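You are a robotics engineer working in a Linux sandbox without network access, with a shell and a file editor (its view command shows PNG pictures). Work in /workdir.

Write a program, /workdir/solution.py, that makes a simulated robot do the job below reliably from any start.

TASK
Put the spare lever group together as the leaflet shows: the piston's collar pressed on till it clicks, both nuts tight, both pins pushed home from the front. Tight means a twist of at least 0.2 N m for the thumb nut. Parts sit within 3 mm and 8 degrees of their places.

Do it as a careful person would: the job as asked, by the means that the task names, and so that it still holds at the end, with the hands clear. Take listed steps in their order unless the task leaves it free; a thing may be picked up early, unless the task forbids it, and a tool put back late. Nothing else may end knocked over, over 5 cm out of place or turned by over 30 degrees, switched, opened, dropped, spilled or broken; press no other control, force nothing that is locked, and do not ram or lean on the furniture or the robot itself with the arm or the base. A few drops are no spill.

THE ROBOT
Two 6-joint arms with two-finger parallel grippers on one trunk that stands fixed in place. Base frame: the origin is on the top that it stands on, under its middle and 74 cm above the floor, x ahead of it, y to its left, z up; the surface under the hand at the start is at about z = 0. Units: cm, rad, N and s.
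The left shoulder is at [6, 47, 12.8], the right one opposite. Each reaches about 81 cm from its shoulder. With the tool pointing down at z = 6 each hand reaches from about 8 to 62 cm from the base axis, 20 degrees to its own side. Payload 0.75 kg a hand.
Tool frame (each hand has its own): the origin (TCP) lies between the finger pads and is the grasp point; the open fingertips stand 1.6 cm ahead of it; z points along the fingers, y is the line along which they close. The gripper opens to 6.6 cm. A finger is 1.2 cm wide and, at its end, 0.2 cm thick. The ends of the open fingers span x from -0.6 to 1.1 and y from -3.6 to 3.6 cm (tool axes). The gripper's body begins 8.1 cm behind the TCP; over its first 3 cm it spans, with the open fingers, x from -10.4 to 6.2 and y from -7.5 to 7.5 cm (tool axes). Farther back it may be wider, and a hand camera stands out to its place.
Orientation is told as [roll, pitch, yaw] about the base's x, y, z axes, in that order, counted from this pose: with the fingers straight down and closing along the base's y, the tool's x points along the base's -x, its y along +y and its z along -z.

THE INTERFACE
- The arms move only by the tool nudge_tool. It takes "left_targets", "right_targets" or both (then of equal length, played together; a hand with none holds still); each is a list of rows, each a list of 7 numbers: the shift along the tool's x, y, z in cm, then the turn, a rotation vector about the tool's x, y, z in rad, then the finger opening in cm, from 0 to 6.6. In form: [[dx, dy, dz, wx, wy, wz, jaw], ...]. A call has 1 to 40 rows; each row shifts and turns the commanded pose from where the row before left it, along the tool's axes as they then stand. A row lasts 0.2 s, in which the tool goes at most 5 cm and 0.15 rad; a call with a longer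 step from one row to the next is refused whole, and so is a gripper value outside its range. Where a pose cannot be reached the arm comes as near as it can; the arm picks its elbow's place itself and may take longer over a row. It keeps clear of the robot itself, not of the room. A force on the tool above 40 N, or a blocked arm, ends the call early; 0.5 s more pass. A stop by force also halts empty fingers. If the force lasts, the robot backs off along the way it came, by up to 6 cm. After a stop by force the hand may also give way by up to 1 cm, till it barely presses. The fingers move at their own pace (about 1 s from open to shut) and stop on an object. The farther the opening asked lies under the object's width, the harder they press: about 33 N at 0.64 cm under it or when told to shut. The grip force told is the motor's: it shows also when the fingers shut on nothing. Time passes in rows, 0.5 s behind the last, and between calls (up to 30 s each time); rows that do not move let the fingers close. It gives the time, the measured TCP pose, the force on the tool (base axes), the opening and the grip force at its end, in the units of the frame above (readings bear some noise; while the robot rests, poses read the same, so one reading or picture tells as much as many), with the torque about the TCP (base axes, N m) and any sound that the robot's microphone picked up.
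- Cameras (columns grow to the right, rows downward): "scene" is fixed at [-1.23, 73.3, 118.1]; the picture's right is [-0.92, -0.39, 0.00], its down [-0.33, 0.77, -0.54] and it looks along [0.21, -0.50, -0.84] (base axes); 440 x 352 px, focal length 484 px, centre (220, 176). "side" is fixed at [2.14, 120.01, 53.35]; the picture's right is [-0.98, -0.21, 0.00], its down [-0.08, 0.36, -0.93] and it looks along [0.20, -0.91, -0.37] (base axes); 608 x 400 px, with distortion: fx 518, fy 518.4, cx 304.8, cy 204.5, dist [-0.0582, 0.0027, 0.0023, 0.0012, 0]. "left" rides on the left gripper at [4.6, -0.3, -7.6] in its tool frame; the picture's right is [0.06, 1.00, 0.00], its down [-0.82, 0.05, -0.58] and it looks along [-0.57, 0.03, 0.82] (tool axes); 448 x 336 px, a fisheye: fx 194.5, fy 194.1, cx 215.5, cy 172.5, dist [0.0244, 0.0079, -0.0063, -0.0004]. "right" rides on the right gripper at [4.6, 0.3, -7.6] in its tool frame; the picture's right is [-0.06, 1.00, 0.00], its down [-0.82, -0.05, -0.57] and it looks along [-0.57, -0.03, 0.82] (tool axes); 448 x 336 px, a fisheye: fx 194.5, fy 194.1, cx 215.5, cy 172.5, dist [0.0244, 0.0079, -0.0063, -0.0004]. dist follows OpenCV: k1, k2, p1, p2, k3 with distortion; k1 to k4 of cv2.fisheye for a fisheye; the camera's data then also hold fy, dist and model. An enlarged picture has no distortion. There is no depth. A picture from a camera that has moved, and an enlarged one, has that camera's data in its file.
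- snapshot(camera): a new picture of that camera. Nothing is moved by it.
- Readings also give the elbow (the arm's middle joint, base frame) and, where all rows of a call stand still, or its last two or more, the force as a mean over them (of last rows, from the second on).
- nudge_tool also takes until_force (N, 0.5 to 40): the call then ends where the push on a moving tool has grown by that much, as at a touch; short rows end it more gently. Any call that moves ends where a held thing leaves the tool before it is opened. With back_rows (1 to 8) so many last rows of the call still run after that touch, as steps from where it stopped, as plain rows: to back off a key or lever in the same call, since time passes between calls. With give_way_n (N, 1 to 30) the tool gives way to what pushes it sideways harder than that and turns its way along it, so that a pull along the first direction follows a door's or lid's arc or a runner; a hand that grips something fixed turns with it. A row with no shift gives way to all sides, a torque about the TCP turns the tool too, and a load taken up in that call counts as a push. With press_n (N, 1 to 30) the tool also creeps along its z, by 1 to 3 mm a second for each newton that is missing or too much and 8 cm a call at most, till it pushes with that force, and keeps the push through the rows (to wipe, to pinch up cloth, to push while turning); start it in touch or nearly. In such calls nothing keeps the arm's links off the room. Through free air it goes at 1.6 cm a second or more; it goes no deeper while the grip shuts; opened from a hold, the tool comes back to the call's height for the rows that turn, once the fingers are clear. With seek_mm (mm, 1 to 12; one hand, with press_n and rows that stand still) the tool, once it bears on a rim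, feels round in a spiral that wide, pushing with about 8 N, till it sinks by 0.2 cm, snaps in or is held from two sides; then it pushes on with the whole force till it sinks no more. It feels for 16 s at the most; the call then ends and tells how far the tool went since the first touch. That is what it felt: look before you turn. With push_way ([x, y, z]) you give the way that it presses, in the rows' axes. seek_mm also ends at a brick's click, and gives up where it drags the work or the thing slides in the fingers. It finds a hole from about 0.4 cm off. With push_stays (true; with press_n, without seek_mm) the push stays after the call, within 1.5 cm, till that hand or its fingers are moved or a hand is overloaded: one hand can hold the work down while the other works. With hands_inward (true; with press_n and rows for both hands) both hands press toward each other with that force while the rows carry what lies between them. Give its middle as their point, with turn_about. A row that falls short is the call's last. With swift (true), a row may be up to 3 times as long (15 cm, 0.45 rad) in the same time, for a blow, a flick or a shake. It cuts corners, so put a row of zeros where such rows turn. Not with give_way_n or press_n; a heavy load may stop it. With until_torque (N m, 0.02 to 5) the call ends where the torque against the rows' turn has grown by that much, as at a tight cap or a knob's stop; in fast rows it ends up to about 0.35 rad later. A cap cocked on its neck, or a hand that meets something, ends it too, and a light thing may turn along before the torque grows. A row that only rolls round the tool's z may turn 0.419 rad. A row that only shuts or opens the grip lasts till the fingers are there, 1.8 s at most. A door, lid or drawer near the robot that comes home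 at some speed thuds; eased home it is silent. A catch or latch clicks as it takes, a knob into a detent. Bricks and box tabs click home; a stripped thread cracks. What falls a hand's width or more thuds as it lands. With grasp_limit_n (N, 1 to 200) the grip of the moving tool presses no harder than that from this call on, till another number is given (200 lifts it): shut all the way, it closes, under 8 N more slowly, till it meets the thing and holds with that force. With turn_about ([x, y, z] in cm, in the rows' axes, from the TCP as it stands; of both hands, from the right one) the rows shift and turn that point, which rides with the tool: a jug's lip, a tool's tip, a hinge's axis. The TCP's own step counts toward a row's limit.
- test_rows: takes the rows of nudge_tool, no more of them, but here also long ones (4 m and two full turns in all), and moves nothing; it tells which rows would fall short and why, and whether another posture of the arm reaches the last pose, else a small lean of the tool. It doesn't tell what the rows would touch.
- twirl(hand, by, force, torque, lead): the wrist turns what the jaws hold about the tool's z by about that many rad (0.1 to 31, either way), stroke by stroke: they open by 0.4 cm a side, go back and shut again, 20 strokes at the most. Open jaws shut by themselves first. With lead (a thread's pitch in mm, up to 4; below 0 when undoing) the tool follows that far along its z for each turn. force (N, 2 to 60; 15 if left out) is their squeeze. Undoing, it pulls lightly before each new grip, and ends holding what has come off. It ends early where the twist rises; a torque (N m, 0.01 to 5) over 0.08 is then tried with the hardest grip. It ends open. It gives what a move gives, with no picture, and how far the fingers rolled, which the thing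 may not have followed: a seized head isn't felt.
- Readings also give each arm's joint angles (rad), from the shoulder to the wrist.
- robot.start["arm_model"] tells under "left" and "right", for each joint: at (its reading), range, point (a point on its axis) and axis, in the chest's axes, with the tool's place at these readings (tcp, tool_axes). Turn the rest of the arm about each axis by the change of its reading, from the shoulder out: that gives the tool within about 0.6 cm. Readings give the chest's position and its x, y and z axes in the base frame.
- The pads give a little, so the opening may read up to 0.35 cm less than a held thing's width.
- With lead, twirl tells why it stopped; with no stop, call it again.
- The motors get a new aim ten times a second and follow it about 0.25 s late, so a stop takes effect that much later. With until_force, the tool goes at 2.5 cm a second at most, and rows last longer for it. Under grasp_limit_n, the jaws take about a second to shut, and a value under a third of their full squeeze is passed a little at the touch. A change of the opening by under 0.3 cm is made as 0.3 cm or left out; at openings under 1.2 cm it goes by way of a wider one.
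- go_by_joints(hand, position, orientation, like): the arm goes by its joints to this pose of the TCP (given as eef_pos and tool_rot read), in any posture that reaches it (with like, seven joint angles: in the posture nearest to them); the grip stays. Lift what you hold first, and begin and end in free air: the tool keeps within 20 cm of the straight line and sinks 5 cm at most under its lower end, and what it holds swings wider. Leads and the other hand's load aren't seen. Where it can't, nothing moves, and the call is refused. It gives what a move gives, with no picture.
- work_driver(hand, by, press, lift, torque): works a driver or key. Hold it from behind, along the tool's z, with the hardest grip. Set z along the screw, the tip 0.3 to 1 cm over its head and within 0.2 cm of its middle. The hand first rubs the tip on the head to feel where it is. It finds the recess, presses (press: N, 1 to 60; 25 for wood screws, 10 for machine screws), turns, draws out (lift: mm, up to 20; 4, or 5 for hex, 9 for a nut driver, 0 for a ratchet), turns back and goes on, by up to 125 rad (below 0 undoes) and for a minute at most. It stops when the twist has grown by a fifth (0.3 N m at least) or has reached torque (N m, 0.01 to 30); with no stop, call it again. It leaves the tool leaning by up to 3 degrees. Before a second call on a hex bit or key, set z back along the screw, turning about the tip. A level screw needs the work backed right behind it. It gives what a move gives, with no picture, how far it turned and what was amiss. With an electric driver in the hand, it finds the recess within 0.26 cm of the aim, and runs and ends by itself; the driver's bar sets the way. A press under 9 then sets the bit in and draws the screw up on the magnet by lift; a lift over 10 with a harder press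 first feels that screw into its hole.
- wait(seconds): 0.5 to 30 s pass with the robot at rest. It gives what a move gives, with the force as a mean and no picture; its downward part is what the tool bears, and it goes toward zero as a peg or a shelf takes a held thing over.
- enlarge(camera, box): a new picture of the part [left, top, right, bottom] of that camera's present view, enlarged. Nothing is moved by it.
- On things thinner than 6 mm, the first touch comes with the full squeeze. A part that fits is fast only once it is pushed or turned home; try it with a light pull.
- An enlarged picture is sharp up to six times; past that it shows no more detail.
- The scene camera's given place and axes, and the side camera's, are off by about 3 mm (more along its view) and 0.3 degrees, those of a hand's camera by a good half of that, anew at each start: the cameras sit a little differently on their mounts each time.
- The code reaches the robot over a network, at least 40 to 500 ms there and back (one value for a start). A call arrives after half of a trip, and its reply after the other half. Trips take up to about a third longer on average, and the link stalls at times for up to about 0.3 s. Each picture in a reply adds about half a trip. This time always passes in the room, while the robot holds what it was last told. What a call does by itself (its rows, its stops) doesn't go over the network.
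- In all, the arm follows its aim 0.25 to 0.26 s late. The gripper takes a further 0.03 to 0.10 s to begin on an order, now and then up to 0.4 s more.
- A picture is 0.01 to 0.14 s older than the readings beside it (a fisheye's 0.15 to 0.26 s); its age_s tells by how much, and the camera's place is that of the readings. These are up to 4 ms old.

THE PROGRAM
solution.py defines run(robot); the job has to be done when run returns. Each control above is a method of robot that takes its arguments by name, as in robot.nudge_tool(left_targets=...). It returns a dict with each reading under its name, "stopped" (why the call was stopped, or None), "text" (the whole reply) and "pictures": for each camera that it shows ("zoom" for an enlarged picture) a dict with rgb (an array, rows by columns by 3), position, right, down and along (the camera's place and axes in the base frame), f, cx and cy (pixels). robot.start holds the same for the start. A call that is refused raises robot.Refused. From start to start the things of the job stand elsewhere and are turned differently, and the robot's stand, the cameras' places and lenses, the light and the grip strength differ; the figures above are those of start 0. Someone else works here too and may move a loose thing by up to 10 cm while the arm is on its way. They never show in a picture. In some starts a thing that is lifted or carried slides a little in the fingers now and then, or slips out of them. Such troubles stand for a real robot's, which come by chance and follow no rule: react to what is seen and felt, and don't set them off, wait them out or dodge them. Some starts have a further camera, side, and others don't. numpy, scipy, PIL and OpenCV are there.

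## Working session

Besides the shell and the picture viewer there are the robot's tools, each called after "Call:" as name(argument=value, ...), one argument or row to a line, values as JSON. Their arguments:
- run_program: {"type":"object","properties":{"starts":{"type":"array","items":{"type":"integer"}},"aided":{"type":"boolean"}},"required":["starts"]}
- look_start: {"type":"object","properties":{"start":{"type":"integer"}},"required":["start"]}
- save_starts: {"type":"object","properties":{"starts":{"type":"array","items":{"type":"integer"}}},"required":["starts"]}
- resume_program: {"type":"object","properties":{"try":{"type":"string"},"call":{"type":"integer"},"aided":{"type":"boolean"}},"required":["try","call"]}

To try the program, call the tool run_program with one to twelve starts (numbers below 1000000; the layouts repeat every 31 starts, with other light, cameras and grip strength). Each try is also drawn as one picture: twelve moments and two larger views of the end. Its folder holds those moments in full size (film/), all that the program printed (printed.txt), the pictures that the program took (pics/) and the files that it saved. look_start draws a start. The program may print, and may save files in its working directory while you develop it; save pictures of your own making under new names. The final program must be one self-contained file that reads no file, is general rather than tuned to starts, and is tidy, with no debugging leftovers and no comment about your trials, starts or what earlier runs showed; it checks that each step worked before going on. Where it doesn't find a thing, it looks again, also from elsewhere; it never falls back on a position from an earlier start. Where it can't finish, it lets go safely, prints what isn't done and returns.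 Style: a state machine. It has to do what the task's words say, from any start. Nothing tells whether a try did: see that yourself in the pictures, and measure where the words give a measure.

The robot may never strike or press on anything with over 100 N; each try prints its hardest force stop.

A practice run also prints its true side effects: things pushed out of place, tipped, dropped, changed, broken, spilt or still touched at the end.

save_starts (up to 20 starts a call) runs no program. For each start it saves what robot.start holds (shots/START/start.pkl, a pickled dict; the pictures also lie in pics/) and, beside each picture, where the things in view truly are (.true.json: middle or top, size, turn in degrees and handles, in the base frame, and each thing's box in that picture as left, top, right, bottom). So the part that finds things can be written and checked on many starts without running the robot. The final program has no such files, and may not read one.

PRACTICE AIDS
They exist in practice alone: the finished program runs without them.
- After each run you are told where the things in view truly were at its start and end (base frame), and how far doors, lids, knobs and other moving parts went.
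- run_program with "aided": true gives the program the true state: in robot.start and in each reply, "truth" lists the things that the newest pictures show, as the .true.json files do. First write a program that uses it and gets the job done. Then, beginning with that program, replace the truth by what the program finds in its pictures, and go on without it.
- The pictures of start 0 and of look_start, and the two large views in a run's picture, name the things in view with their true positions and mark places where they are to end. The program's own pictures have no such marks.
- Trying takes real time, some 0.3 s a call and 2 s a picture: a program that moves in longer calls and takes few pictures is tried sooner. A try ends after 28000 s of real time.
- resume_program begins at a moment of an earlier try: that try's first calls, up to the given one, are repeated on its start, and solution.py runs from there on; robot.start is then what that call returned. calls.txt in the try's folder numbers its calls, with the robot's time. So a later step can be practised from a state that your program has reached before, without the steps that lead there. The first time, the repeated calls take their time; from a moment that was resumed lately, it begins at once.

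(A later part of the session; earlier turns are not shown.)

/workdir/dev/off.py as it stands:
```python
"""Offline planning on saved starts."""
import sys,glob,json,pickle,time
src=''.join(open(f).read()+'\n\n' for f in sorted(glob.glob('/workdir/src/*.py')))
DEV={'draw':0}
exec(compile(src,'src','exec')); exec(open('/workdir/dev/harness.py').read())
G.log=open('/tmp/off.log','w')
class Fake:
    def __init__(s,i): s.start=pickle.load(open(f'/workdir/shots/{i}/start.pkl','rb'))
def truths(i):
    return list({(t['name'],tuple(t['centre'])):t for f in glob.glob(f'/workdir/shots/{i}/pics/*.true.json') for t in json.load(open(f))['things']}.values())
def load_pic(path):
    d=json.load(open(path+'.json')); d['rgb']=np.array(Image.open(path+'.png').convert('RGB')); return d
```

```bash
cd /workdir; cat src/k_fit.py src/i_cell.py
```

```text
# ---------------------------------------------------------------- pressing, screwing and pinning

NUT_SEAT_Z, NUT_GRIP_Z, NUT_JAW = 10.6, 11.4, 3.25
NUT_SINK = 0.125 / (2 * math.pi)  # cm for each rad
PIN_HOME = 0.09
TIGHT_TWIST, FULL_TWIST, ROLL_FRICTION = 0.2, 0.34, 0.04  # N m


def roll_rows(angle, most):
    count = int(math.ceil(abs(angle) / most))
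    return [[0.0] * 5 + [angle / count]] * count


class Strokes:
    """How an arm stands on a nut at the start of each stroke, and how far it can roll from there."""

    def __init__(self, nut, arm, q, span):
        self.nut, self.arm, self.span = nut, arm, span
        self.axes = nut.holder.world()[:3, :3].T @ arm.pose_at(q)[:3, :3]

    def tool(self, height=0.0):
        x, y, z = self.nut.pose[:3, 3]
        ends = np.array([x, y, max(NUT_GRIP_Z, z + 0.45) + height])
        return self.nut.holder.world() @ frame(self.axes, ends - self.axes @ ON_ROLL_AXIS)


class Fitter(Hands):
    """The skills that make the parts fast."""

    def stand_over(self, thing, grips, height, jaw, near):
        """Bring the best-placed empty hand over a seated part; gives the arm, and its pose at a height over the grip."""
        seat, options = thing.berth, []
        out = seat.way()
        for arm, grip in itertools.product(self.arms, grips):
            room = self.room(arm, near, alone=True)
            stand = best_stand(arm, seat.world(), thing.kind, grip, out * height, grip.width + 0.1, room, False)
            if stand:
                options.append((stand.cost + grip.cost, arm, grip, stand))
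        if not options:
            raise Trouble(f"no way for a hand to the {thing.kind.name}")
        _, arm, grip, stand = min(options, key=lambda o: o[0])

        def tool(above):
            return seat.world(above) @ stand.turn @ grip.pose

        self.set_jaw(arm, jaw, rows=3)
        self.approach(arm, stand.way[-1])
        self.sight(arm, seat.holder)
        way = way_out(arm, tool(height - 0.1), out * 0.1, arm.width, self.room(arm, near, alone=True)) or stand.way
        self.drive(arm, way[:0:-1], 1.0)
        self.settle(arm, tool(height), way=-out, tolerance=0.2, slack=0.4, tries=3)
        arm.lane = out
        return arm, tool

    def push_down(self, arm, most, limit):
        """Aim up to `most` cm below what the hand meets, till a snap is heard or the force is `limit`."""
        self.snapped, beyond, sunk = False, 0.0, 0.0
        while beyond < most and sunk < 3.0 and norm(arm.force) < limit and not self.snapped:
            step = 0.4 if 0.5 < beyond and norm(arm.force) < limit - 10 else 0.25
            went = self.shove(arm, -UP, step)
            if went is None:
                return
            beyond, sunk = max(0.0, beyond + step - went), sunk + went
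        self.shove(arm, UP, beyond)

    def press_collar(self, collar, piston):
        """Press on the collar's boss with the fingertips on both sides of the rod, till it clicks."""
        pokes = [poke(1.6, 1.8, lean, (lean / 16) ** 2) for lean in range(-30, 31, 5)]
        arm, tool = self.stand_over(collar, pokes, 2.8, 2.6, [collar])
        self.set_jaw(arm, 1.85, rows=4)
        self.look(arm, [piston.holder, piston])
        self.settle(arm, tool(2.6))
        self.ease(arm, tool(0.5), 0.7)
        self.push_down(arm, 4.5, 37.0)
        clicked = self.snapped
        self.ease(arm, tool(3.0), 1.5)
        self.set_jaw(arm, 2.6, rows=3)
        self.withdraw(arm, [collar])
        if not clicked:
            raise Trouble("the collar has not clicked")

    def press_cover(self, cover, piston):
        """Press the cover down on both sides of the rod; tells how far above its seat it is felt to lie."""
        pokes = [poke(1.0, 5.4, lean, (lean / 16) ** 2) for lean in range(-40, 41, 8)]
        arm, tool = self.stand_over(cover, pokes, 3.0, 5.4, [cover])
        self.look(arm, [cover.holder, piston])
        self.ease(arm, tool(0.0), 0.7)
        self.push_down(arm, 1.0, 30.0)
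        height = self.miss(arm, tool(0.0), PINCH, -UP)[1]
        self.withdraw(arm, [cover, piston])
        return arm, height

    def square_piston(self, piston):
        """Pinch the flat end of the rod, which turns it into line with the post's."""
        grips = [pinch((0, 0, 11.45), 2.4, lean, cost=(lean / 30) ** 2) for lean in (0, 10, -10, 20, -20, 30, -30, -40)]
        arm, tool = self.stand_over(piston, grips, 2.2, 2.4, [piston])
        self.look(arm, [piston.holder, piston])
        self.settle(arm, tool(2.0), tolerance=0.1)
        self.ease(arm, tool(0.0), 1.0)
        self.settle(arm, tool(0.0), tolerance=0.1, tries=3)
        self.play(arm, arm.rows_to_rest())
        self.set_jaw(arm, 0.0, grasp_limit_n=12.0)
        width = arm.width
        self.set_jaw(arm, 2.4, rows=3, grasp_limit_n=200)
        piston.put(piston.berth.pose, spread(0.04, 0.05, 0.004, 0.02), piston.holder, piston.berth)
        self.withdraw(arm, [piston])
        if not 0.3 < width < 1.0:
            raise Trouble(f"the end of the piston rod is felt {width:.2f} cm wide")

    def gauge_pin(self, arm, pin):
        """How far the head of a pin that is in its holes is seen to stand off the lever."""
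        self.belief.loosen(pin, np.diag([0.03, 0.25, 0.06, 0.07, 0.01, 0.07]) ** 2)
        if not self.look(arm, [pin.holder, pin], carry(pin.world(), CUBE * 2.5))[1]:
            self.sight(arm, pin)
        return float((pin.pose - pin.berth.pose)[:3, 3] @ FRONT)

    def push_pin(self, pin):
        """Push a pin on with the shut fingertips, slowly, till its head is seen to lie on the lever."""
        pokes = [poke(1.6, 0.0, lean, cost, HEAD_UP) for lean, cost in PIN_LEANS]
        arm, tool = self.stand_over(pin, pokes, 1.6, 0.0, [pin])
        out = self.gauge_pin(arm, pin)
        for beyond in (0.05, 0.15, 0.25):
            if out < PIN_HOME:
                break
            self.settle(arm, tool(out + 0.6), way=-arm.lane, tolerance=0.12, tries=3)
            self.ease(arm, tool(-beyond), 0.35)
            self.ease(arm, tool(0.6), 0.3)
            self.ease(arm, tool(1.6), 1.0)
            out = self.gauge_pin(arm, pin)
        self.withdraw(arm, [pin])
        if out > 2 * PIN_HOME:
            raise Trouble(f"the pin stands {out:.2f} cm out")

    def turning_stand(self, arm, nut):
        """The arm's posture at the start of a stroke on a nut, and the roll that there is room for; or None."""
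        spot = carry(nut.holder.world(), (*nut.pose[:2, 3], NUT_GRIP_Z))
        room = self.room(arm, [nut], alone=True)
        tool = frame(rot_z(math.atan2(*(spot - arm.shoulder)[1::-1])) @ DOWNWARD, spot + UP * PINCH[2])
        q = leaned_into_reach(arm, shift(z=1.8) @ tool, spot + UP * 1.8, 0.0)
        q = None if q is None else arm.reach(shift(z=-1.8) @ arm.pose_at(q))
        if q is None:
            return None
        rolls = np.arange(-2.7, 2.71, 0.05)
        free = [elbow_room(arm, np.r_[q[:5], roll], NUT_JAW, room) > 0.3 for roll in rolls]
        runs = [list(run) for fine, run in itertools.groupby(range(len(rolls)), free.__getitem__) if fine]
        if not runs:
            return None
        run = max(runs, key=lambda r: len(r) - 3 * abs(rolls[r].mean()))
        return np.r_[q[:5], rolls[run[0]]], min(rolls[run[-1]] - rolls[run[0]], 2.0)

    def start_nut(self, arm, place, turn):
        """Press the held nut onto its stud till it is seen to sit on the thread."""
        nut, head = arm.held, place.holder

        def tool(distance):
            return place.world(distance) @ turn @ inv(nut.pose)

        for _ in range(5):
            self.look_at_load(arm, [head])
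            self.settle(arm, tool(0.7), nut.pose[:3, 3], tolerance=0.06)
            self.ease(arm, tool(0.0), 0.8, nut.pose[:3, 3])
            for _ in range(2):
                self.shove(arm, -UP, 0.4)
            self.play(arm, arm.rows_to_rest())
            self.belief.loosen(nut, slip(nut.pose, 0.1, 0.04))
            self.look_at_load(arm, [head])
            off = gap(place.world(), nut.world())[:3]
            if norm(off[:2]) < 0.2 and off[2] < 0.17:
                return
            self.step(arm, tool(0.9), nut.pose[:3, 3], UP, 0.1, 0.4, True)
        raise Trouble("the thumb nut does not start on its stud")

    def grasp_nut(self, nut):
        """Put the open fingers round a nut on its stud, at the start of a stroke."""
        stands = [(arm, *stand) for arm in self.arms for stand in [self.turning_stand(arm, nut)] if stand]
        if not stands:
            raise Trouble("no room to turn the thumb nut")
        strokes = Strokes(nut, *max(stands, key=lambda s: s[2] + 4 * tilt_of(s[0].pose_at(s[1]))))
        arm = strokes.arm
        way = way_out(arm, strokes.tool(), UP * 1.8, NUT_JAW, self.room(arm, [nut], alone=True))
        if way is None:
            raise Trouble("no way for a hand to the thumb nut")
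        self.set_jaw(arm, NUT_JAW, rows=2)
        self.approach(arm, way[-1])
        self.watch_nut(strokes)
        self.settle(arm, strokes.tool(1.8), ON_ROLL_AXIS, tolerance=0.12, slack=0.4)
        if self.ease(arm, strokes.tool(), 0.9, ON_ROLL_AXIS) > 0.4:
            raise Trouble("the fingers met something beside the thumb nut")
        return strokes

    def watch_nut(self, strokes):
        nut = strokes.nut
        self.belief.loosen(nut.holder, spread(0.1, 0, 0, 0.01))
        self.belief.loosen(nut, spread(0, 0.15, 0, 0))
        for thing, fit in zip((nut.holder, nut), self.look(strokes.arm, [nut.holder, nut])):
            if fit is None:
                self.sight(strokes.arm, thing)

    def centre_on_nut(self, strokes):
        self.settle(strokes.arm, strokes.tool(), ON_ROLL_AXIS, tolerance=0.14, slack=0.25, tries=3)

    def run_down(self, strokes):
        """Turn a nut with a light grip, which cannot drag the head, till it is about to meet the cover."""
        arm, nut, span = strokes.arm, strokes.nut, strokes.span
        shut = [row + [0.0] for row in [STILL, *roll_rows(span, 0.4), STILL]]
        stalls = 0
        while nut.pose[2, 3] > NUT_SEAT_Z + 0.13 and stalls < 3:
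            before = nut.pose[2, 3]
            count = int(np.clip((before - NUT_SEAT_Z - 0.08) / NUT_SINK / span, 1, 7 / span))
            for _ in range(count):
                self.centre_on_nut(strokes)
                self.play(arm, arm.rows_to_rest() + shut + [STILL] * 2 + roll_rows(-span, 0.4) + [STILL],
                          grasp_limit_n=6.0 + 5 * stalls)
            self.watch_nut(strokes)
            stalls += before - nut.pose[2, 3] < 0.3 * count * span * NUT_SINK

    def tighten(self, strokes):
        """Turn a nut with the hardest grip till it bears, then pull it up; gives the twist that it took."""
        arm = strokes.arm

        def grip():
            self.centre_on_nut(strokes)
            self.play(arm, arm.rows_to_rest() + [STILL + [0.0]], grasp_limit_n=200)
            arm.jaw = 0.0
            return arm.q[5]

        def release(roll):
            arm.aim[5] = arm.reading[5]
            self.set_jaw(arm, NUT_JAW, rows=3)
            self.drive(arm, [np.r_[arm.q[:5], roll]], 2.0)

        for _ in range(int(20 / strokes.span)):
            roll = grip()
            bears = self.attempt(arm, roll_rows(strokes.span, 0.06), until_torque=0.18)
            release(roll)
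            if bears:
                roll, twists = grip(), [0.0]
                while len(twists) < 7 and sum(twists[-2:]) / 2 < FULL_TWIST:
                    self.play(arm, roll_rows(0.1, 0.05) + [STILL] * 2)
                    twists.append(-float(arm.moment @ arm.world()[:3, 2]))
                release(roll)
                twist = max(np.convolve(twists, (0.5, 0.5), "valid")) - ROLL_FRICTION
                if twist > TIGHT_TWIST:
                    return twist
            self.watch_nut(strokes)
        raise Trouble("the thumb nut does not come tight")
# ---------------------------------------------------------------- the robot and its table

STILL = [0.0] * 6
BODY_MARGIN = 3.3  # the robot keeps its hands about this far from its own body


class Trouble(Exception):
    """A step did not go as meant."""


class Cell:
    """The robot with what is known of the things before it: moving, looking and gripping."""

    def __init__(self, robot):
        self.robot, self.belief = robot, Belief()
        self.arms = [Arm(name, robot.start, self.belief) for name in ("left", "right")]
        self.fixed_cameras = [Camera(self.belief, name, data) for name, data in robot.start["pictures"].items()
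                              if name not in ("left", "right")]
        self.things, self.clutter, self.snapped = [], Unsurveyed, False

    def add(self, kind):
        self.things.append(Thing(self.belief, kind))
        return self.things[-1]

    def other(self, arm):
        return self.arms[arm is self.arms[0]]

    def stands(self, margin=0.0):
        """The parts of the robot that stay where they are."""
        solids = [column(4.7 + margin, 0, 6), column(3.3 + margin, 6, 24)]
        for arm in self.arms:
            at = shift(*arm.shoulder[:2])
            solids += [column(10.5, 0, 0.9, at=at), column(6.5 + margin, 0, 8, at=at), column(5 + margin, 8, 18, at=at)]
        return solids

    def solids(self, without=()):
        """The solids of the things; one that is lost may still be where it was."""
        return [s for t in self.things if t.placed and t not in without for s in t.solids()]

    def room(self, arm, without=(), alone=False):
        """All that the arm has to keep clear of; `alone` takes the other arm to be out of the way."""
        others = [] if alone else self.other(arm).solids()
        return Room(self.stands(BODY_MARGIN) + self.solids([*without, arm.held]) + others, self.clutter)

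    # moving

    def note(self, reply):
        for arm in self.arms:
            arm.read(reply)
        heard = " ".join(line for line in reply["text"].splitlines() if line.startswith("heard"))
        self.snapped |= "snap" in heard or "click" in heard
        return reply

    def attempt(self, arm, rows, **options):
        """Play rows, with the jaw as it is where they do not set it; tells why the robot stopped, if it did."""
        for first in range(0, len(rows), 40):
            targets = [(row + [arm.jaw])[:7] for row in rows[first:first + 40]]
            reply = self.note(self.robot.nudge_tool(**{arm.name + "_targets": targets}, **options))
            if reply["stopped"]:
                arm.forget_aim()
                return reply["stopped"]
            if "out of reach" in reply["text"]:
                arm.lose_aim()
                return "fell short"
        return ""

    def play(self, arm, rows, **options):
        stopped = self.attempt(arm, rows, **options)
        if stopped:
            raise Trouble(f"the {arm.name} arm {stopped}")

    def drive(self, arm, postures, speed, free=True):
        """Move through postures at `speed` cm a row; unless the way is `free`, a shortfall is taken as a touch."""
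        before = arm.q
        self.play(arm, arm.rows_through(postures, speed) + [STILL])
        far, short = np.abs(arm.q - before).max(), gap(arm.world(), arm.pose_at(postures[-1]))
        if norm(short[:3]) > 3.0 or norm(short[3:]) > 0.15:
            arm.lose_aim()
            raise Trouble(f"the {arm.name} arm did not get there")
        if free or norm(short[:3]) < 0.35:
            arm.book(far, free)
        self.belief.loosen(arm, np.eye(6) * 1e-6 * min(1.0, far / 0.5 + 0.01))

    def load_of(self, arm):
        return carry(arm.held.pose, arm.held.kind.points) if arm.held else NO_LOAD

    def route(self, arm, goal):
        return route(arm, goal, max(arm.width, arm.jaw), self.room(arm), self.load_of(arm))

    def travel(self, arm, goal, on_top=None):
        """Go to a posture in free air; `on_top` is called before the way down."""
        legs = self.route(arm, goal)
        if legs is None:
            raise Trouble(f"no free way for the {arm.name} arm")
        for postures, speed, then in zip(legs, (3.2, 2.5), (on_top, None)):
            postures = [b for a, b in zip([arm.q, *postures], postures) if np.abs(b - a).max() > 0.01]
            if postures:
                self.drive(arm, postures, speed)
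            if then:
                then(arm)

    def miss(self, arm, goal, point, way):
        """How far `point` (in the tool's frame) is off its goal across and along `way`, and the turn that is left."""
        here = arm.world()
        off = carry(goal, point) - carry(here, point)
        return norm(off - way * (off @ way)), float(off @ way), norm(gap(here, goal)[3:])

    def step(self, arm, goal, point, way, along, speed, free):
        q = arm.reach(goal, 1.0)
        if q is None:
            raise Trouble(f"out of the {arm.name} arm's reach")
        if np.abs(q - arm.q).max() < 0.05:
            q = arm.step_toward(goal, point, way, along)
        self.drive(arm, [q], speed, free)

    def settle(self, arm, goal, point=PINCH, way=-UP, tolerance=0.08, slack=0.2, tries=5, speed=0.6):
        """Correct the tool's pose till `point` is within `tolerance` of its goal, and within `slack` along `way`."""
        for _ in range(tries):
            across, along, turn = self.miss(arm, goal, point, way)
            if across < tolerance and abs(along) < slack and turn < 0.012 + 0.05 * tolerance:
                break
            self.step(arm, goal, point, way, 0.6 * slack, speed, True)

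    def ease(self, arm, goal, step, point=PINCH):
        """Go straight to a pose in corrected steps, unless something holds the tool back; tells how far is left."""
        first, last = arm.world() @ shift(*point), goal @ shift(*point)
        line = last[:3, 3] - first[:3, 3]
        way, count = unit(line), max(1, int(math.ceil(norm(line) / step - 0.2)))
        for done in range(1, count + 3):
            pose = blend(first, last, min(1.0, done / count)) @ shift(*-np.array(point))
            self.step(arm, pose, point, way, 0.07, 0.35, False)
            short = self.miss(arm, pose, point, way)[1]
            if short > 0.45 or done >= count and short < 0.12:
                break
        return self.miss(arm, goal, point, way)[1]

    def shove(self, arm, way, distance):
        """Move the arm's aim straight on, whatever holds the tool; tells how far the tool went, or None if it was stopped."""
        before, aim = carry(arm.world(), PINCH), arm.pose_at(arm.aim + arm.offsets)
        goal = arm_angles(arm.shoulder, shift(*way * distance) @ aim) - arm.offsets
        rows = rows_between([arm.pose_at(q) for q in np.linspace(arm.aim, goal, int(abs(distance) / 0.2) + 2)])
        arm.aim = goal
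        stopped = self.attempt(arm, rows + [STILL] * 3)
        return None if stopped else float((carry(arm.world(), PINCH) - before) @ way)

    def set_jaw(self, arm, width, rows=1, **options):
        arm.jaw = float(np.clip(width, 0, JAW_MAX))
        self.play(arm, [STILL] * rows, **options)

    # looking

    def picture(self, camera, points=None, least=90):
        """A new picture; enlarged round these points, if there are any."""
        if points is None:
            return Picture(self.robot.snapshot(camera=camera.name)["pictures"][camera.name])
        lens = camera.lens
        uv = lens.project(carry(inv(camera.world()), points))
        low, high = uv.min(0) - 8, uv.max(0) + 8
        grow = np.maximum(least - (high - low), 0) / 2
        limits = ((lens.centre - (130, 170), lens.centre + (130, 110)) if lens.lens == "fisheye"
                  else ((0, 0), (lens.width, lens.height)))
        low = np.clip(low - grow, np.maximum(limits[0], 0), np.subtract(limits[1], least))
        high = np.clip(high + grow, low + least, limits[1])
        return Picture(self.robot.enlarge(camera=camera.name, box=[int(v) for v in (*low, *high)])["pictures"]["zoom"])

    def view(self, camera, points=None):
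        picture = self.picture(camera, points, 60)
        arms = [s for arm in self.arms if arm is not camera.holder for s in arm.solids()]
        return View(picture, camera, self.stands() + arms)

    def blockers(self, camera, thing):
        """What may hide a part of this thing from the camera, in the camera's axes."""
        back = inv(camera.world())
        found = []
        if camera.holder:
            found.append((inv(camera.pose), finger_body(camera.holder.width)))
        aim = carry(back, thing.middle())
        for other in self.things:
            spot = carry(back, other.middle())
            apart = math.acos(np.clip(unit(aim) @ unit(spot), -1, 1))
            sizes = sum(math.asin(min(1.0, t.kind.radius / norm(p))) for t, p in ((thing, aim), (other, spot)))
            if other is not thing and not other.lost and apart < sizes + 0.05:
                found.append((back @ other.world(), other.body()))
        return found

    def measure(self, picture, camera, thing, least=0.36, starts=()):
        """Fit a thing to the picture near where it is believed to be, and learn from that; None if it isn't there."""
        expected, blockers = self.belief.expect(camera, thing, thing.kind.radius), self.blockers(camera, thing)
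        fits = ([refine(picture, thing.body(), start, *expected[:2], blockers) for start in starts]
                or [locate(picture, thing.body(), *expected[:2], blockers)])
        fit = max(filter(None, fits), key=lambda f: f.score, default=None)
        if fit is None or fit.count < 20 or fit.score < least:
            return None
        off = gap(expected[0], fit.pose)
        if off @ np.linalg.solve(expected[1], off) > 40:
            return None
        self.belief.learn(expected, fit)
        return fit

    def measure_fingers(self, arm):
        """Learn how the camera sits on the hand from where it sees the fingertips."""
        tips = carry(arm.world(), [(x, y * (arm.width / 2 + 1.5), z) for x, z in ((-1.5, 0), (1.5, 1.6)) for y in (1, -1)])
        picture = self.picture(arm.camera, tips)
        expected = self.belief.expect(arm.camera, arm.fingers, 4.0)
        fit = locate(picture, finger_body(arm.width), *expected[:2])
        if fit and fit.score > 0.55:
            self.belief.learn(expected, fit)
```

```bash
cd /workdir; cat src/i_find.py src/e_belief.py; cat dev/tb.py
```

```text
# ---------------------------------------------------------------- finding the parts

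STATIONS = [(0, 20), (5, 38), (30, 44), (48, 46), (75, 28), (40, 26)]  # degrees inward and cm from the shoulder
STATION_HEIGHT = 30.0
ALIKE = (LINER, PISTON, SEAL, SPACER, COLLAR)
BOARD_AREA = grid((-10.5, 10.6, 0.4), (-12, 12.1, 0.4), (BOARD_TOP, 1)).reshape(-1, 3)


def station(arm, inward, radius):
    """A posture for looking down on the table."""
    R = rot_z(-math.copysign(math.radians(inward), arm.shoulder[1]))
    return arm_angles(arm.shoulder, frame(R @ DOWNWARD, np.r_[(arm.shoulder + R[:, 0] * radius)[:2], STATION_HEIGHT]))


class Finder(Cell):
    """The cell with the skill of finding things."""

    def park(self, arm):
        q = station(arm, *STATIONS[0])
        if np.abs(arm.q - q).max() > 0.1:
            self.travel(arm, q)

    def rate(self, view, kind, pose, taken):
        """How well a part of this kind near this pose explains the view, and its pose in the camera's axes."""
        back = inv(view.pose())
        upright = pose[2, 2] > 0.99
        turn = {0: 0.01, 1: 0.08, 2: 0.8 if kind is PISTON else 0.1}[kind.symmetry] if upright else 0.15
        axes = in_axes(back[:3, :3])
        cov = axes @ spread(0.6, 0.5 if view.camera.holder else 0.1, 0.03, turn) @ axes.T
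        riders = [(back @ pose @ t.pose, t.body()) for t in self.things
                  if t.found and isinstance(t.holder, Thing) and t.holder.kind is kind]
        fit = locate(view.picture, kind.body, back @ pose, cov, riders)
        if fit is None or fit.count < 20:
            return 0.0, None
        return fit.score * view.overlap(kind, view.pose() @ fit.pose, taken), fit.pose

    def spot(self, view, thing, holder=None):
        """Look for a thing in a view, on the table or on the board, and check it in an enlarged picture."""
        kind, camera = thing.kind, view.camera
        known = self.solids([holder, *(t for t in self.things if t.lost)])
        taken = view.covered(known, 0)
        spots = carry(holder.world(), BOARD_AREA) if holder else WORK_AREA
        poses = view.likely_poses(kind, rest_of(kind), spots, taken, 8 if kind.radius > 10 else 5)
        rated = sorted(((*self.rate(view, kind, pose, taken), pose) for pose in poses), key=lambda r: -r[0])
        for rating, seen, pose in rated[:3]:
            if rating < 0.3:
                break
            rough = view.pose() @ seen
            close = self.view(camera, carry(rough, kind.points))
            taken = close.covered(known, 0)
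            turned_round = [rough @ flat(*2 * kind.middle[:2], 0, math.pi)] * (kind.symmetry == 1)
            rating, seen = max((self.rate(close, kind, near, taken) for near in [rough, *turned_round]), key=lambda r: r[0])
            rivals = [k for k in ALIKE if k is not kind and kind in ALIKE]
            in_view = close.sample(close.open, carry(rough, kind.points)).mean()
            if rating > 0.42 and in_view > 0.7 and all(self.rate(close, k, rough, taken)[0] < rating for k in rivals):
                if self.adopt(close, thing, seen, pose[2, 3], holder):
                    return True
        return False

    def adopt(self, view, thing, seen, height, holder):
        """Take a pose in the camera's axes, set level at its height, as the place of a thing."""
        M, rest = view.pose() @ seen, rest_of(thing.kind)
        pose = flat(M[0, 3], M[1, 3], height - rest[2, 3], yaw_of(M @ inv(rest))) @ rest
        cov = spread(5.0, 0.02, 0.003, 0.3 if thing.kind.symmetry or thing.kind is PIN else 0.01)
        thing.put(inv(holder.world()) @ pose if holder else pose, cov, holder)
        thing.found = bool(self.measure(view.picture, view.camera, thing, 0.45, [seen]))
        return thing.found

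    def search_with(self, camera):
        """Look for all that is lost in one new view; gives the view."""
        view = self.view(camera)
        board = next(t for t in self.things if t.kind is BOARD)
        for thing in self.missing():
            if thing.kind is NUT and not board.found or self.seen_at_haunt(camera, thing) or self.spot(view, thing):
                continue
            may_be_on_board = thing.kind is NUT or thing.haunts and thing.kind not in (HEAD, BOARD)
            if may_be_on_board and board.found and self.in_sight(camera, board):
                self.spot(self.view(camera, board.points()), thing, board)
        return view

    def seen_at_haunt(self, camera, thing):
        """Look for a lost thing near the places where it is most likely to be."""
        for pose, holder, berth in thing.haunts:
            thing.put(pose, spread(1.0, 0.3 if holder else 0.05, 0.08 if holder else 0.03, 0.1), holder, berth)
            around = (thing.points()[::5, None] + 1.5 * CUBE).reshape(-1, 3)
            if not thing.lost and self.in_sight(camera, thing):
                if self.measure(self.picture(camera, around, 60), camera, thing, 0.6):
                    return True
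            thing.found = False
        return False

    def sight_tongue(self, camera, piston):
        """Find how the piston is turned, from the flat end of its rod."""
        picture = self.picture(camera, carry(piston.world(), CUBE * 1.4 + (0, 0, 11.6)), 60)
        seen = inv(camera.world()) @ piston.world()
        self.belief.loosen(piston, spread(0, 0, 0, 1.0))
        starts = [seen @ flat(0, 0, 0, a) for a in np.radians(np.arange(-75, 91, 15))]
        if not self.measure(picture, camera, piston, 0.36, starts):
            piston.put(piston.pose, spread(0.15, 0.03, 0.004, 0.1), piston.holder, piston.berth)

    def in_sight(self, camera, thing):
        uv = camera.lens.project(carry(inv(camera.world()), thing.middle()))
        if camera.holder:
            return abs(uv[0] - camera.lens.centre[0]) < 110 and 20 < uv[1] < camera.lens.centre[1] - 30
        return bool(camera.lens.shows(uv, 10))

    def glance_round(self, camera, most=4):
        """Measure some things that the camera has in sight, the large ones first."""
        near = [t for t in self.things if not t.lost and not t.holder and self.in_sight(camera, t)]
        for thing in near[:most]:
            if self.measure(self.picture(camera, thing.points(), 60), camera, thing, 0.5) and thing.kind is PISTON:
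                self.sight_tongue(camera, thing)

    def check_table(self, arm):
        """Make sure from above that the things near the hand still stand where they did."""
        view = self.view(arm.camera)
        near = [t for t in self.things if not (t.lost or t.holder) and norm((t.middle() - arm.world()[:3, 3])[:2]) < 25]
        gone = [thing for thing in near if view.lacks(thing)]
        for thing in gone:
            thing.lose()
        if gone:
            raise Trouble("not in its place: " + ", ".join(thing.kind.name for thing in gone))

    def missing(self):
        return [t for t in self.things if not t.found]

    def search(self, whole=False):
        """Look for what is lost from more and more places; for the `whole` round, gives all views."""
        views = []
        for camera in [arm.camera for arm in self.arms if not whole] + self.fixed_cameras:
            if whole or self.missing():
                views.append(self.search_with(camera))
        for arm, (index, where) in itertools.product(self.arms, enumerate(STATIONS)):
            if not (whole or self.missing()):
                break
            self.park(self.other(arm))
            if self.route(arm, station(arm, *where)) is not None:
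                self.travel(arm, station(arm, *where))
                self.glance_round(arm.camera)
                views += [self.search_with(camera) for camera in [arm.camera] + self.fixed_cameras[:1] * (index % 2 == 0)]
        return views

    def survey(self):
        """Find the parts, learn how the arms and cameras stand, and map what else is on the table."""
        for arm in self.arms:
            self.park(arm)
            for width in (1.2, 3.0, JAW_MAX):
                self.set_jaw(arm, width, rows=4)
                self.measure_fingers(arm)
        views = self.search(whole=True)
        self.clutter = Clutter(views, self.stands() + self.solids())
# ---------------------------------------------------------------- what is believed about poses

def spread(across, up, tilt, turn):
    """A pose's covariance from the standard deviations of its shifts and turns."""
    return np.diag([across, across, up, tilt, tilt, turn]) ** 2


def lever_to(point, origin):
    """Takes a shift and a turn about `origin` to the shift of `point` and that turn."""
    A = np.eye(6)
    A[:3, 3:] = -skew(point - origin)
    return A


def in_axes(R):
    return np.kron(np.eye(2), R)


class Belief:
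    """One Kalman filter over the arms' joint offsets, the cameras' mounts and the poses of the things."""

    def __init__(self):
        self.members, self.cov = [], np.zeros((0, 0))

    def enrol(self, member):
        self.members.append(member)
        self.cov = np.pad(self.cov, (0, 6))
        return slice(len(self.cov) - 6, len(self.cov))

    def restart(self, member, cov):
        self.cov[member.slot] = self.cov[:, member.slot] = 0
        self.loosen(member, cov)

    def loosen(self, member, cov):
        self.cov[member.slot, member.slot] += cov

    def expect(self, camera, thing, size):
        """The thing's pose in the camera's axes, the covariance of that, and its slopes by the filter's state."""
        C, M = camera.world(), thing.world()
        slopes = in_axes(C[:3, :3].T) @ (thing.slopes(M[:3, 3]) - camera.slopes(M[:3, 3]))
        guess = inv(C) @ M
        wobble = lever_to(guess[:3, 3], np.zeros(3))
        noise = wobble @ spread(0.015, 0.015, 0.001, 0.001) @ wobble.T + np.diag([0.02] * 3 + [0.025 / size] * 3) ** 2
        return guess, slopes @ self.cov @ slopes.T + noise, slopes

    def learn(self, expected, fit):
        """Take in a fit that was made with the expected pose and its covariance as the prior."""
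        guess, cov, slopes = expected
        gain = self.cov @ slopes.T
        step = gain @ np.linalg.solve(cov, gap(guess, fit.pose))
        self.cov -= gain @ np.linalg.solve(np.eye(6) + fit.info @ cov, fit.info) @ gain.T
        self.cov = (self.cov + self.cov.T) / 2
        for member in self.members:
            member.correct(step[member.slot])


class Node:
    """Something with an uncertain pose in its holder's frame, or in the base frame if it has no holder."""

    def __init__(self, belief, pose, cov, holder=None):
        self.belief, self.slot = belief, belief.enrol(self)
        self.put(pose, cov, holder)

    def put(self, pose, cov, holder=None):
        self.pose, self.holder = pose, holder
        self.belief.restart(self, cov)

    def world(self):
        return self.holder.world() @ self.pose if self.holder else self.pose

    def slopes(self, point):
        """How a point that rides on this node shifts and turns for a step of the filter's state."""
        slopes = self.holder.slopes(point) if self.holder else np.zeros((6, len(self.belief.cov)))
        axes = self.holder.world()[:3, :3] if self.holder else EYE
        slopes[:, self.slot] += lever_to(point, self.world()[:3, 3]) @ in_axes(axes)
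        return slopes

    def correct(self, step):
        self.pose = nudged(self.pose, step)


class Thing(Node):
    """A part, lost until it is put somewhere; `berth` is the place that it has to be drawn out of, if any."""

    def __init__(self, belief, kind):
        super().__init__(belief, np.eye(4), np.zeros((6, 6)))
        self.kind, self.found, self.haunts, self.taken_from = kind, False, [], None

    def put(self, pose, cov, holder=None, berth=None):
        super().put(pose, cov, holder)
        self.found, self.berth = True, berth

    def whereabouts(self):
        return self.pose, self.holder, self.berth

    def lose(self, haunts=None):
        """The thing has to be looked for, first at its `haunts` or else where it was."""
        self.found, self.haunts = False, haunts or [self.whereabouts()]

    @property
    def lost(self):
        return not self.found or isinstance(self.holder, Thing) and self.holder.lost

    @property
    def placed(self):
        return bool(self.found or self.haunts) and (not isinstance(self.holder, Thing) or self.holder.placed)

    def body(self):
        return seal_body(self.holder.width) if self.kind is SEAL and isinstance(self.holder, Arm) else self.kind.body

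    def points(self):
        return carry(self.world(), self.kind.points)

    def middle(self):
        return carry(self.world(), self.kind.middle)

    def solids(self):
        return posed(self.world(), self.kind.solids)


class Camera(Node):
    """A camera, fixed or on a hand; `lens` is its picture from the start."""

    def __init__(self, belief, name, data, arm=None):
        self.name, self.lens, self.table_hue = name, Picture(data), None
        if arm:
            super().__init__(belief, inv(arm.world()) @ self.lens.pose, spread(0.2, 0.17, 0.003, 0.003), arm)
        else:
            super().__init__(belief, self.lens.pose, spread(0.4, 0.5, 0.006, 0.006))


"""why a held part cannot be brought: tb.py run call"""
exec(open('/workdir/dev/off.py').read())
np.set_printoptions(precision=2,suppress=True)
for a in sys.argv[1:]:
    run,n=a.split(':')
    job=restore(f'/workdir/runs/{run}/ck_t{n}.pkl',None); cell=job.cell; s=job.step; t=s.thing; m=job.move; arm=m.arm; place=m.place
    room=cell.room(arm,alone=True); g=Grip(inv(t.pose),arm.width,0)
    print(a,arm.name,'width',arm.width,'cost',round(m.cost,2),'relay' if place is not s.place else 'home','grip off',gap(m.grip.pose,g.pose), 'R orth',np.abs(t.pose[:3,:3]@t.pose[:3,:3].T-EYE).max())
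    for g in (m.grip,g):
        back=place.way()*(place.back-place.drop); out=[]; w_=loose_for(g.width)
        pose=place.world(place.drop); own=Room(posed(pose,t.kind.solids),table=False); load=carry(inv(g.pose),t.kind.points)
        for turn in turns_of(t.kind):
            q,d=(arm.reach(shift(*back*k)@pose@turn@g.pose,.6) for k in (0,1))
            if q is None or d is None: continue
            sh=elbow_room(arm,q,w_,room,own); w=way_out(arm,pose@turn@g.pose,back,w_,room,load)
            if sh>-0.1: out.append(f"{math.degrees(yaw_of(turn)):.0f}:c{max(posture_cost(arm,q),posture_cost(arm,d)):.1f}s{sh:.2f}{'W' if w else ''}{'U' if w and any(way_up(arm,w[-1],w_,room,load,h,1.8) for h in TRAVEL_HEIGHTS[1:3]) else ''}")
        print('  ',*out)
```

```bash
cd /workdir; grep -a PRINT runs/048_start21/log.txt | cut -c1-200; cat dev/lg.sh dev/lq.sh; cat dev/x7.py
```

```text
 246  320.0  PRINT Trouble while trying to put the second seal on: the seal cannot be brought to its place in this grip
 248  323.6  PRINT Trouble while trying to put the second seal on: the seal cannot be brought to its place in this grip
 395  557.0  PRINT Trouble while trying to put the cover on: the left arm stopped in row 11 (left hand): the held thing left the tool; the commanded pose is now the measured one
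 408  575.0  PRINT Trouble while trying to put the cover on: the cover is not where it was
 890 1566.9  PRINT Trouble while trying to put a pin in: the lever is not where it was
 900 1573.7  PRINT Trouble while trying to put a pin in: the lever is not where it was
 912 1586.9  PRINT Trouble while trying to put a pin in: the lever is not where it was
 922 1594.2  PRINT Trouble while trying to put a pin in: the lever is not where it was
 949 1651.5  PRINT Not done: put a pin in; put a pin in; push a pin home; push a pin home
#!/bin/bash
# lg.sh run from to [width]: the log between two call numbers, without tracebacks
awk -v a=$2 -v b=$3 '$1 ~ /^[0-9]+$/ && $1>=a && $1<=b' /workdir/runs/$1/log.txt | grep -v 'File "\|Traceback' | sed 's/ band \[.*//; s/ cpu [0-9.]*$//; s/  */ /g; s/\[ /[/g; s/ \]/]/g' | cut -c1-${4:-190}
#!/bin/bash
# lq.sh run from to [width]: the log between two call numbers, quiet
/workdir/dev/lg.sh $1 $2 $3 ${4:-170} | grep -v "ease(\|park(\|travel(\|approach(\|check_table\|^[0-9 .]*-> \|shove(\|check_load\|retreat(" | sed 's/^ *\([0-9]*\) [0-9.]* /\1 /; s/\. nudge //; s/ M \[[^]]*\]//; s/{.grasp_limit_n.: \([0-9.]*\)}/g\1/'
_print=print
def print(*a):
    say('PRINT',*a); _print(f'[{G.n}]',' '.join(map(str,a)).replace('Trouble while trying to','T:')[:105])
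def state_traced(name):
    f=getattr(Job,name)
    @functools.wraps(f)
    def g(self):
        if name=='choose' and DEV.get('ck',1):
            k=sum(s.done for s in self.steps)
            if k!=getattr(G,'k',-1) and not self.cell.missing():
                G.k=k; self.state=self.choose; checkpoint(self,f'{k:02d}')
                if k>=DEV.get('stop',99): return None
        if name!='choose': say('STATE',name,'|',self.step.text,f'| real {time.time()-G.t0:.0f} cpu {time.process_time():.0f}')
        try: r=f(self)
        except Trouble:
            say('TRACE',' < '.join(f.name for f in traceback.extract_tb(sys.exc_info()[2])[::-1] if f.name not in('g','wrapped','w')))
            G.nt=getattr(G,'nt',0)+1
            if G.nt<5: checkpoint(self,f't{G.n}')
            raise
        if name=='fetch': say('PLAN',self.move.arm.name,f'cost {self.move.cost:.2f} grip {self.move.grip.cost:.2f}','home' if self.move.place is self.step.place else 'RELAY')
        return r
    setattr(Job,name,g)
for n in ('survey','choose','search','fetch','fit','check','fasten','recover','give_up','finish'): state_traced(n)
TRIES_A_STEP=DEV.get('tries',TRIES_A_STEP)
def run(robot):
    tap=Tap(robot)
    try:
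        if DEV.get('from_'):
            job=restore(DEV['from_'],tap); job.cell.robot=tap; G.last=robot.start; G.k=sum(s.done for s in job.steps)
        else: job=Job(tap)
        job.run()
    except Exception:
        say(traceback.format_exc()); _print(traceback.format_exc()[-600:])
    finish()
```

```bash
cd /workdir; dev/lq.sh 048_start21 835 925 200 | head -90; ls runs/048_start21/v08[4-9]* runs/048_start21/v09[0-2]*
```

```text
835 r 4 pos [45.56 -18.29 5.59] F [2.2 1.2 2.7] w 3.04 0.0 
836 r 4 pos [45.54 -18.31 4.48] F [1.5 -0.1 3.4] w 3.04 0.1 
836 settled across 0.00 along -0.06 turn 0.7
837 r 1 pos [45.52 -18.31 4.46] F [-0.5 -1.5 -1.6] w 3.04 0.0 
838 r 1 g200 pos [45.53 -18.3 4.47] F [-1.2 -0.7 -1.3] w 1.63 27.6 
839 r 7 pos [45.4 -18.43 7.33] F [-1.6 -0.8 -7.] w 1.63 27.8 
840 see lever OK score 0.77 n 509 chi 0.1 off [0.01 0.04 -0.] [-0.2 0.2 0.] sd 0.14 err [0.18 -0. 0.06] tilt 0.8/1 yaw -83.9/-84.0
840 PLAN right cost 1.78 grip 1.14 home
840 STATE fit | put the lever on | real 1066
840 bring(right,_,_)
841 r 25 pos [26.44 7.98 20.11] F [-6.8 -14.5 -5.1] w 1.62 27.7 
843 r 4 pos [23.86 8.07 19.33] F [8.3 16.1 2.9] w 1.62 28.1 
844 see lever OK score 0.75 n 501 chi 14.2 off [-0.01 -0.01 -0.09] [3.1 0. -0.5] sd 0.08 err [0.33 0.09 -0.03] tilt 3.2/4 yaw -66.9/-67.0
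844 see group head OK score 0.58 n 160 chi 0.4 off [0.02 -0.02 -0.01] [-0.1 0. 0.1] sd 0.25 err [0.33 0.1 0.03] tilt 0.1/0 yaw -67.0/-67.0
844 see piston REJECTED score 0.60 n 13 chi 0.0 off [-0. 0. 0.] [0. 0. -0.] sd 0.09 err [0.36 0.08 0.03] tilt 0.1/0 yaw -67.0/-67.0
845 r 3 pos [23.26 8.13 18.53] F [-4.1 -7. -3.4] w 1.62 27.6 
846 r 2 pos [23.47 8.07 18.03] F [-0.7 -1.4 0.7] w 1.62 28.0 
846 settled across 0.04 along -0.01 turn 0.8
847 see lever OK score 0.71 n 503 chi 0.3 off [0. 0. 0.] [0.3 0.1 -0.1] sd 0.08 err [0.33 0.13 -0.05] tilt 0.8/0 yaw -67.0/-67.0
847 see group head OK score 0.71 n 122 chi 1.2 off [0.04 -0.02 -0.03] [-0. 0.1 0.1] sd 0.08 err [0.32 0.11 0.03] tilt 0.1/0 yaw -67.1/-67.0
847 see piston REJECTED score 0.60 n 17 chi 0.1 off [-0. 0.01 0.01] [0.1 0. 0.1] sd 0.08 err [0.36 0.09 0.03] tilt 0.1/0 yaw -67.1/-67.0
848 r 2 pos [23.41 7.99 17.48] F [-5. -10.2 -5.] w 1.62 28.1 
849 r 2 pos [23.42 8.02 17.65] F [7.2 16.4 2.2] w 1.62 28.6 
849 settled across 0.05 along 0.02 turn 0.6
850 r 4 pos [23.4 8.13 16.4] F [1.8 3. 2.6] w 1.62 28.0 
851 r 4 pos [23.38 8.15 15.31] F [-4.7 -10.4 -2.4] w 1.62 28.3 
851 let_go(right,_,_)
852 r 1 pos [23.35 8.09 15.34] F [-2.7 -9.6 -7.] w 1.62 28.1 
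853 r 3 g200 pos [23.37 8.09 15.39] F [-1.6 -3. -3.1] w 3.13 0.2 
853 withdraw(right,_)
854 r 7 pos [23.29 8.23 20.48] F [-6.6 -15.5 -6.8] w 3.13 0.1 
854 STATE check | put the lever on | real 1083
855 see group head OK score 0.75 n 234 chi 0.4 off [-0.01 -0.03 -0.02] [0. -0. -0.1] sd 0.09 err [0.33 0.12 0.03] tilt 0.1/0 yaw -67.1/-67.0
855 see lever OK score 0.67 n 450 chi 0.6 off [-0.03 -0.06 0.15] [0.3 -0.5 0.2] sd 0.31 err [0.34 0.04 -0.15] tilt 0.5/0 yaw -67.4/-67.0
855 CHECKPOINT 16 855
855 STATE fetch | put a pin in | real 1084
855 take(pin,_)
856 r 1 pos [23.34 8.23 20.53] F [-6.7 -14.5 -4.8] w 2.82 0.0 
857 r 21 pos [33.62 -25.29 19.78] F [5.5 6.1 2.7] w 2.82 0.1 
859 r 8 pos [33.86 -25.01 9.62] F [1.2 0.2 5.5] w 2.82 0.0 
859 sight(right,parts board)
860 see parts board OK score 0.73 n 352 chi 4.5 off [-0.1 -0.19 -0.11] [-0. 0.2 -0.2] sd 0.15 err [0.14 0.06 0.01] tilt 0.2/0 yaw -83.6/-84.0
860 sight(right,pin)
861 see pin OK score 0.54 n 123 chi 8.5 off [-0.05 -0.05 0.16] [-0.9 -0.2 0.2] sd 0.12 err [0.31 0.03 -0.07] tilt 89.6/91 yaw -83.7/-84.0
862 r 8 pos [33.58 -25.22 4.52] F [2.1 1.5 3.5] w 2.82 0.0 
862 settled across 0.18 along -0.13 turn 0.2
862 sight(right,pin)
863 see pin OK score 0.55 n 158 chi 1.3 off [-0.04 0.02 0.06] [-0.6 -0.3 0.2] sd 0.11 err [0.36 0. -0.07] tilt 89.5/91 yaw -83.8/-84.0
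864 r 2 pos [33.71 -25.18 4.6] F [2.5 0.6 -1.2] w 2.82 0.1 
864 settled across 0.11 along -0.03 turn 0.6
865 r 4 pos [34.61 -24.99 4.7] F [-6.5 -3.7 0.6] w 2.82 0.1 
866 r 3 pos [35.21 -24.83 4.56] F [-5.6 -4.8 -0.4] w 2.82 0.0 
867 r 4 pos [35.98 -24.82 4.6] F [-4.8 -5.7 0.2] w 2.82 0.1 
868 r 4 pos [36.7 -24.74 4.46] F [-5.4 -4.8 0.1] w 2.82 0.0 
868 settled across 0.02 along -0.16 turn 0.2
869 r 1 pos [36.65 -24.72 4.44] F [-3.7 -3.3 -2.1] w 2.82 0.0 
870 r 1 g4.0 pos [36.71 -24.76 4.47] F [-1.8 -1.1 0.1] w 1.34 2.8 
870 draw_out(right,_,_)
871 r 3 pos [36.3 -24.81 4.42] F [-1.8 -2.4 0.2] w 1.34 3.7 
872 r 3 pos [35.91 -24.76 4.46] F [-0.4 -2.4 1.2] w 1.34 3.6 
873 r 2 pos [35.82 -24.77 4.46] F [-1.9 -3.2 0.2] w 1.34 3.7 
874 see parts board OK score 0.73 n 202 chi 0.4 off [-0.07 0.03 0.] [-0. -0. -0.] sd 0.50 err [0.19 0. 0.01] tilt 0.2/0 yaw -83.6/-83.0
874 see pin OK score 0.56 n 68 chi 0.2 off [-0. 0.06 0.01] [-0.1 -0. 0.] sd 0.16 err [0.36 0. -0.12] tilt 90.2/91 yaw -177.1/-84.0
875 r 3 pos [35.45 -24.77 4.5] F [-0.4 -2. -0.7] w 1.34 3.4 
876 r 4 pos [34.84 -25. 4.64] F [4.9 7.5 -1.4] w 1.34 3.8 
877 see parts board OK score 0.69 n 183 chi 2.9 off [-0.01 0.02 -0.03] [0.1 -0.1 -0.] sd 0.50 err [0.19 0.01 0.01] tilt 0.1/0 yaw -83.7/-83.0
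877 see pin OK score 0.64 n 97 chi 1.0 off [-0. -0.04 0.03] [3. -0.4 0.] sd 0.13 err [0.31 0.07 -0.08] tilt 92.3/88 yaw -173.8/-83.0
878 r 3 pos [34.33 -25.07 4.69] F [5.6 5.4 -2.1] w 1.34 3.3 
879 r 3 pos [33.86 -25.09 4.69] F [6.1 5.8 -2.3] w 1.34 2.9 
880 r 3 pos [33.45 -25.15 4.62] F [6.9 5.7 -2.6] w 1.34 3.6 
881 see parts board OK score 0.65 n 107 chi 0.5 off [-0.02 -0.03 -0.03] [-0. -0.1 -0.1] sd 0.50 err [0.15 0.01 0.01] tilt 0.2/0 yaw -83.8/-83.0
881 see pin OK score 0.59 n 122 chi 0.5 off [0.01 -0.01 0.01] [0.8 0.7 -0.4] sd 0.12 err [0.29 0.04 -0.14] tilt 93.4/87 yaw -173.7/-83.0
882 r 4 g200 pos [33.47 -25.14 4.69] F [2.1 2.4 1.] w 1.26 26.8 
883 r 7 pos [33.6 -25.1 8.6] F [-0.5 -1.1 -5.9] w 1.26 27.3 
884 see pin OK score 0.50 n 216 chi 0.2 off [-0. -0.01 0.03] [0.3 0.1 0.] sd 0.08 err [0.34 0.07 -0.09] tilt 93.0/88 yaw -173.2/-83.0
884 PLAN right cost 1.04 grip 0.84 home
884 STATE fit | put a pin in | real 1102
884 bring(right,_,_)
885 r 29 pos [18.17 12.55 19.29] F [-1.1 -12.3 -3.2] w 1.26 27.1 
887 r 4 pos [15.2 12.84 18.77] F [1.7 15.4 2.2] w 1.26 26.9 
888 see pin OK score 0.66 n 89 chi 0.2 off [0. -0. 0.] [0.4 -0.3 0.1] sd 0.07 err [0.45 0.26 -0.3] tilt 90.7/90 yaw -126.8/-68.0
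888 see lever NONE
888 see group head OK score 0.74 n 173 chi 0.9 off [-0.03 -0.06 -0.08] [-0.1 -0.1 -0.] sd 0.16 err [0.28 0.12 0.03] tilt 0.1/0 yaw -67.3/-67.0
888 sight(right,lever)
889 see lever NONE
890 see lever REJECTED score 0.27 n 89 chi 18.8 off [0.12 1.43 2.42] [-8.4 -10.9 6.9] sd 0.92 err [0.3 0.04 0.02] tilt 0.5/0 yaw -67.6/-67.0
890 TRACE sight < look_at_load < bring < fit
890 PRINT Trouble while trying to put a pin in: the lever is not where it was
890 STATE recover | put a pin in | real 1108
891 r 3 pos [15.18 12.8 18.78] F [0.4 13.2 1.8] w 1.26 28.0 
runs/048_start21/v0840.jpg
runs/048_start21/v0844.jpg
runs/048_start21/v0847.jpg
runs/048_start21/v0855.jpg
runs/048_start21/v0860.jpg
runs/048_start21/v0861.jpg
runs/048_start21/v0863.jpg
runs/048_start21/v0874.jpg
runs/048_start21/v0877.jpg
runs/048_start21/v0881.jpg
runs/048_start21/v0884.jpg
runs/048_start21/v0888.jpg
runs/048_start21/v0889.jpg
runs/048_start21/v0890.jpg
runs/048_start21/v0895.jpg
runs/048_start21/v0898.jpg
runs/048_start21/v0899.jpg
runs/048_start21/v0900.jpg
runs/048_start21/v0902.jpg
runs/048_start21/v0906.jpg
runs/048_start21/v0910.jpg
runs/048_start21/v0911.jpg
runs/048_start21/v0912.jpg
runs/048_start21/v0917.jpg
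runs/048_start21/v0920.jpg
runs/048_start21/v0921.jpg
runs/048_start21/v0922.jpg
runs/048_start21/v0924.jpg
runs/048_start21/v0925.jpg
```

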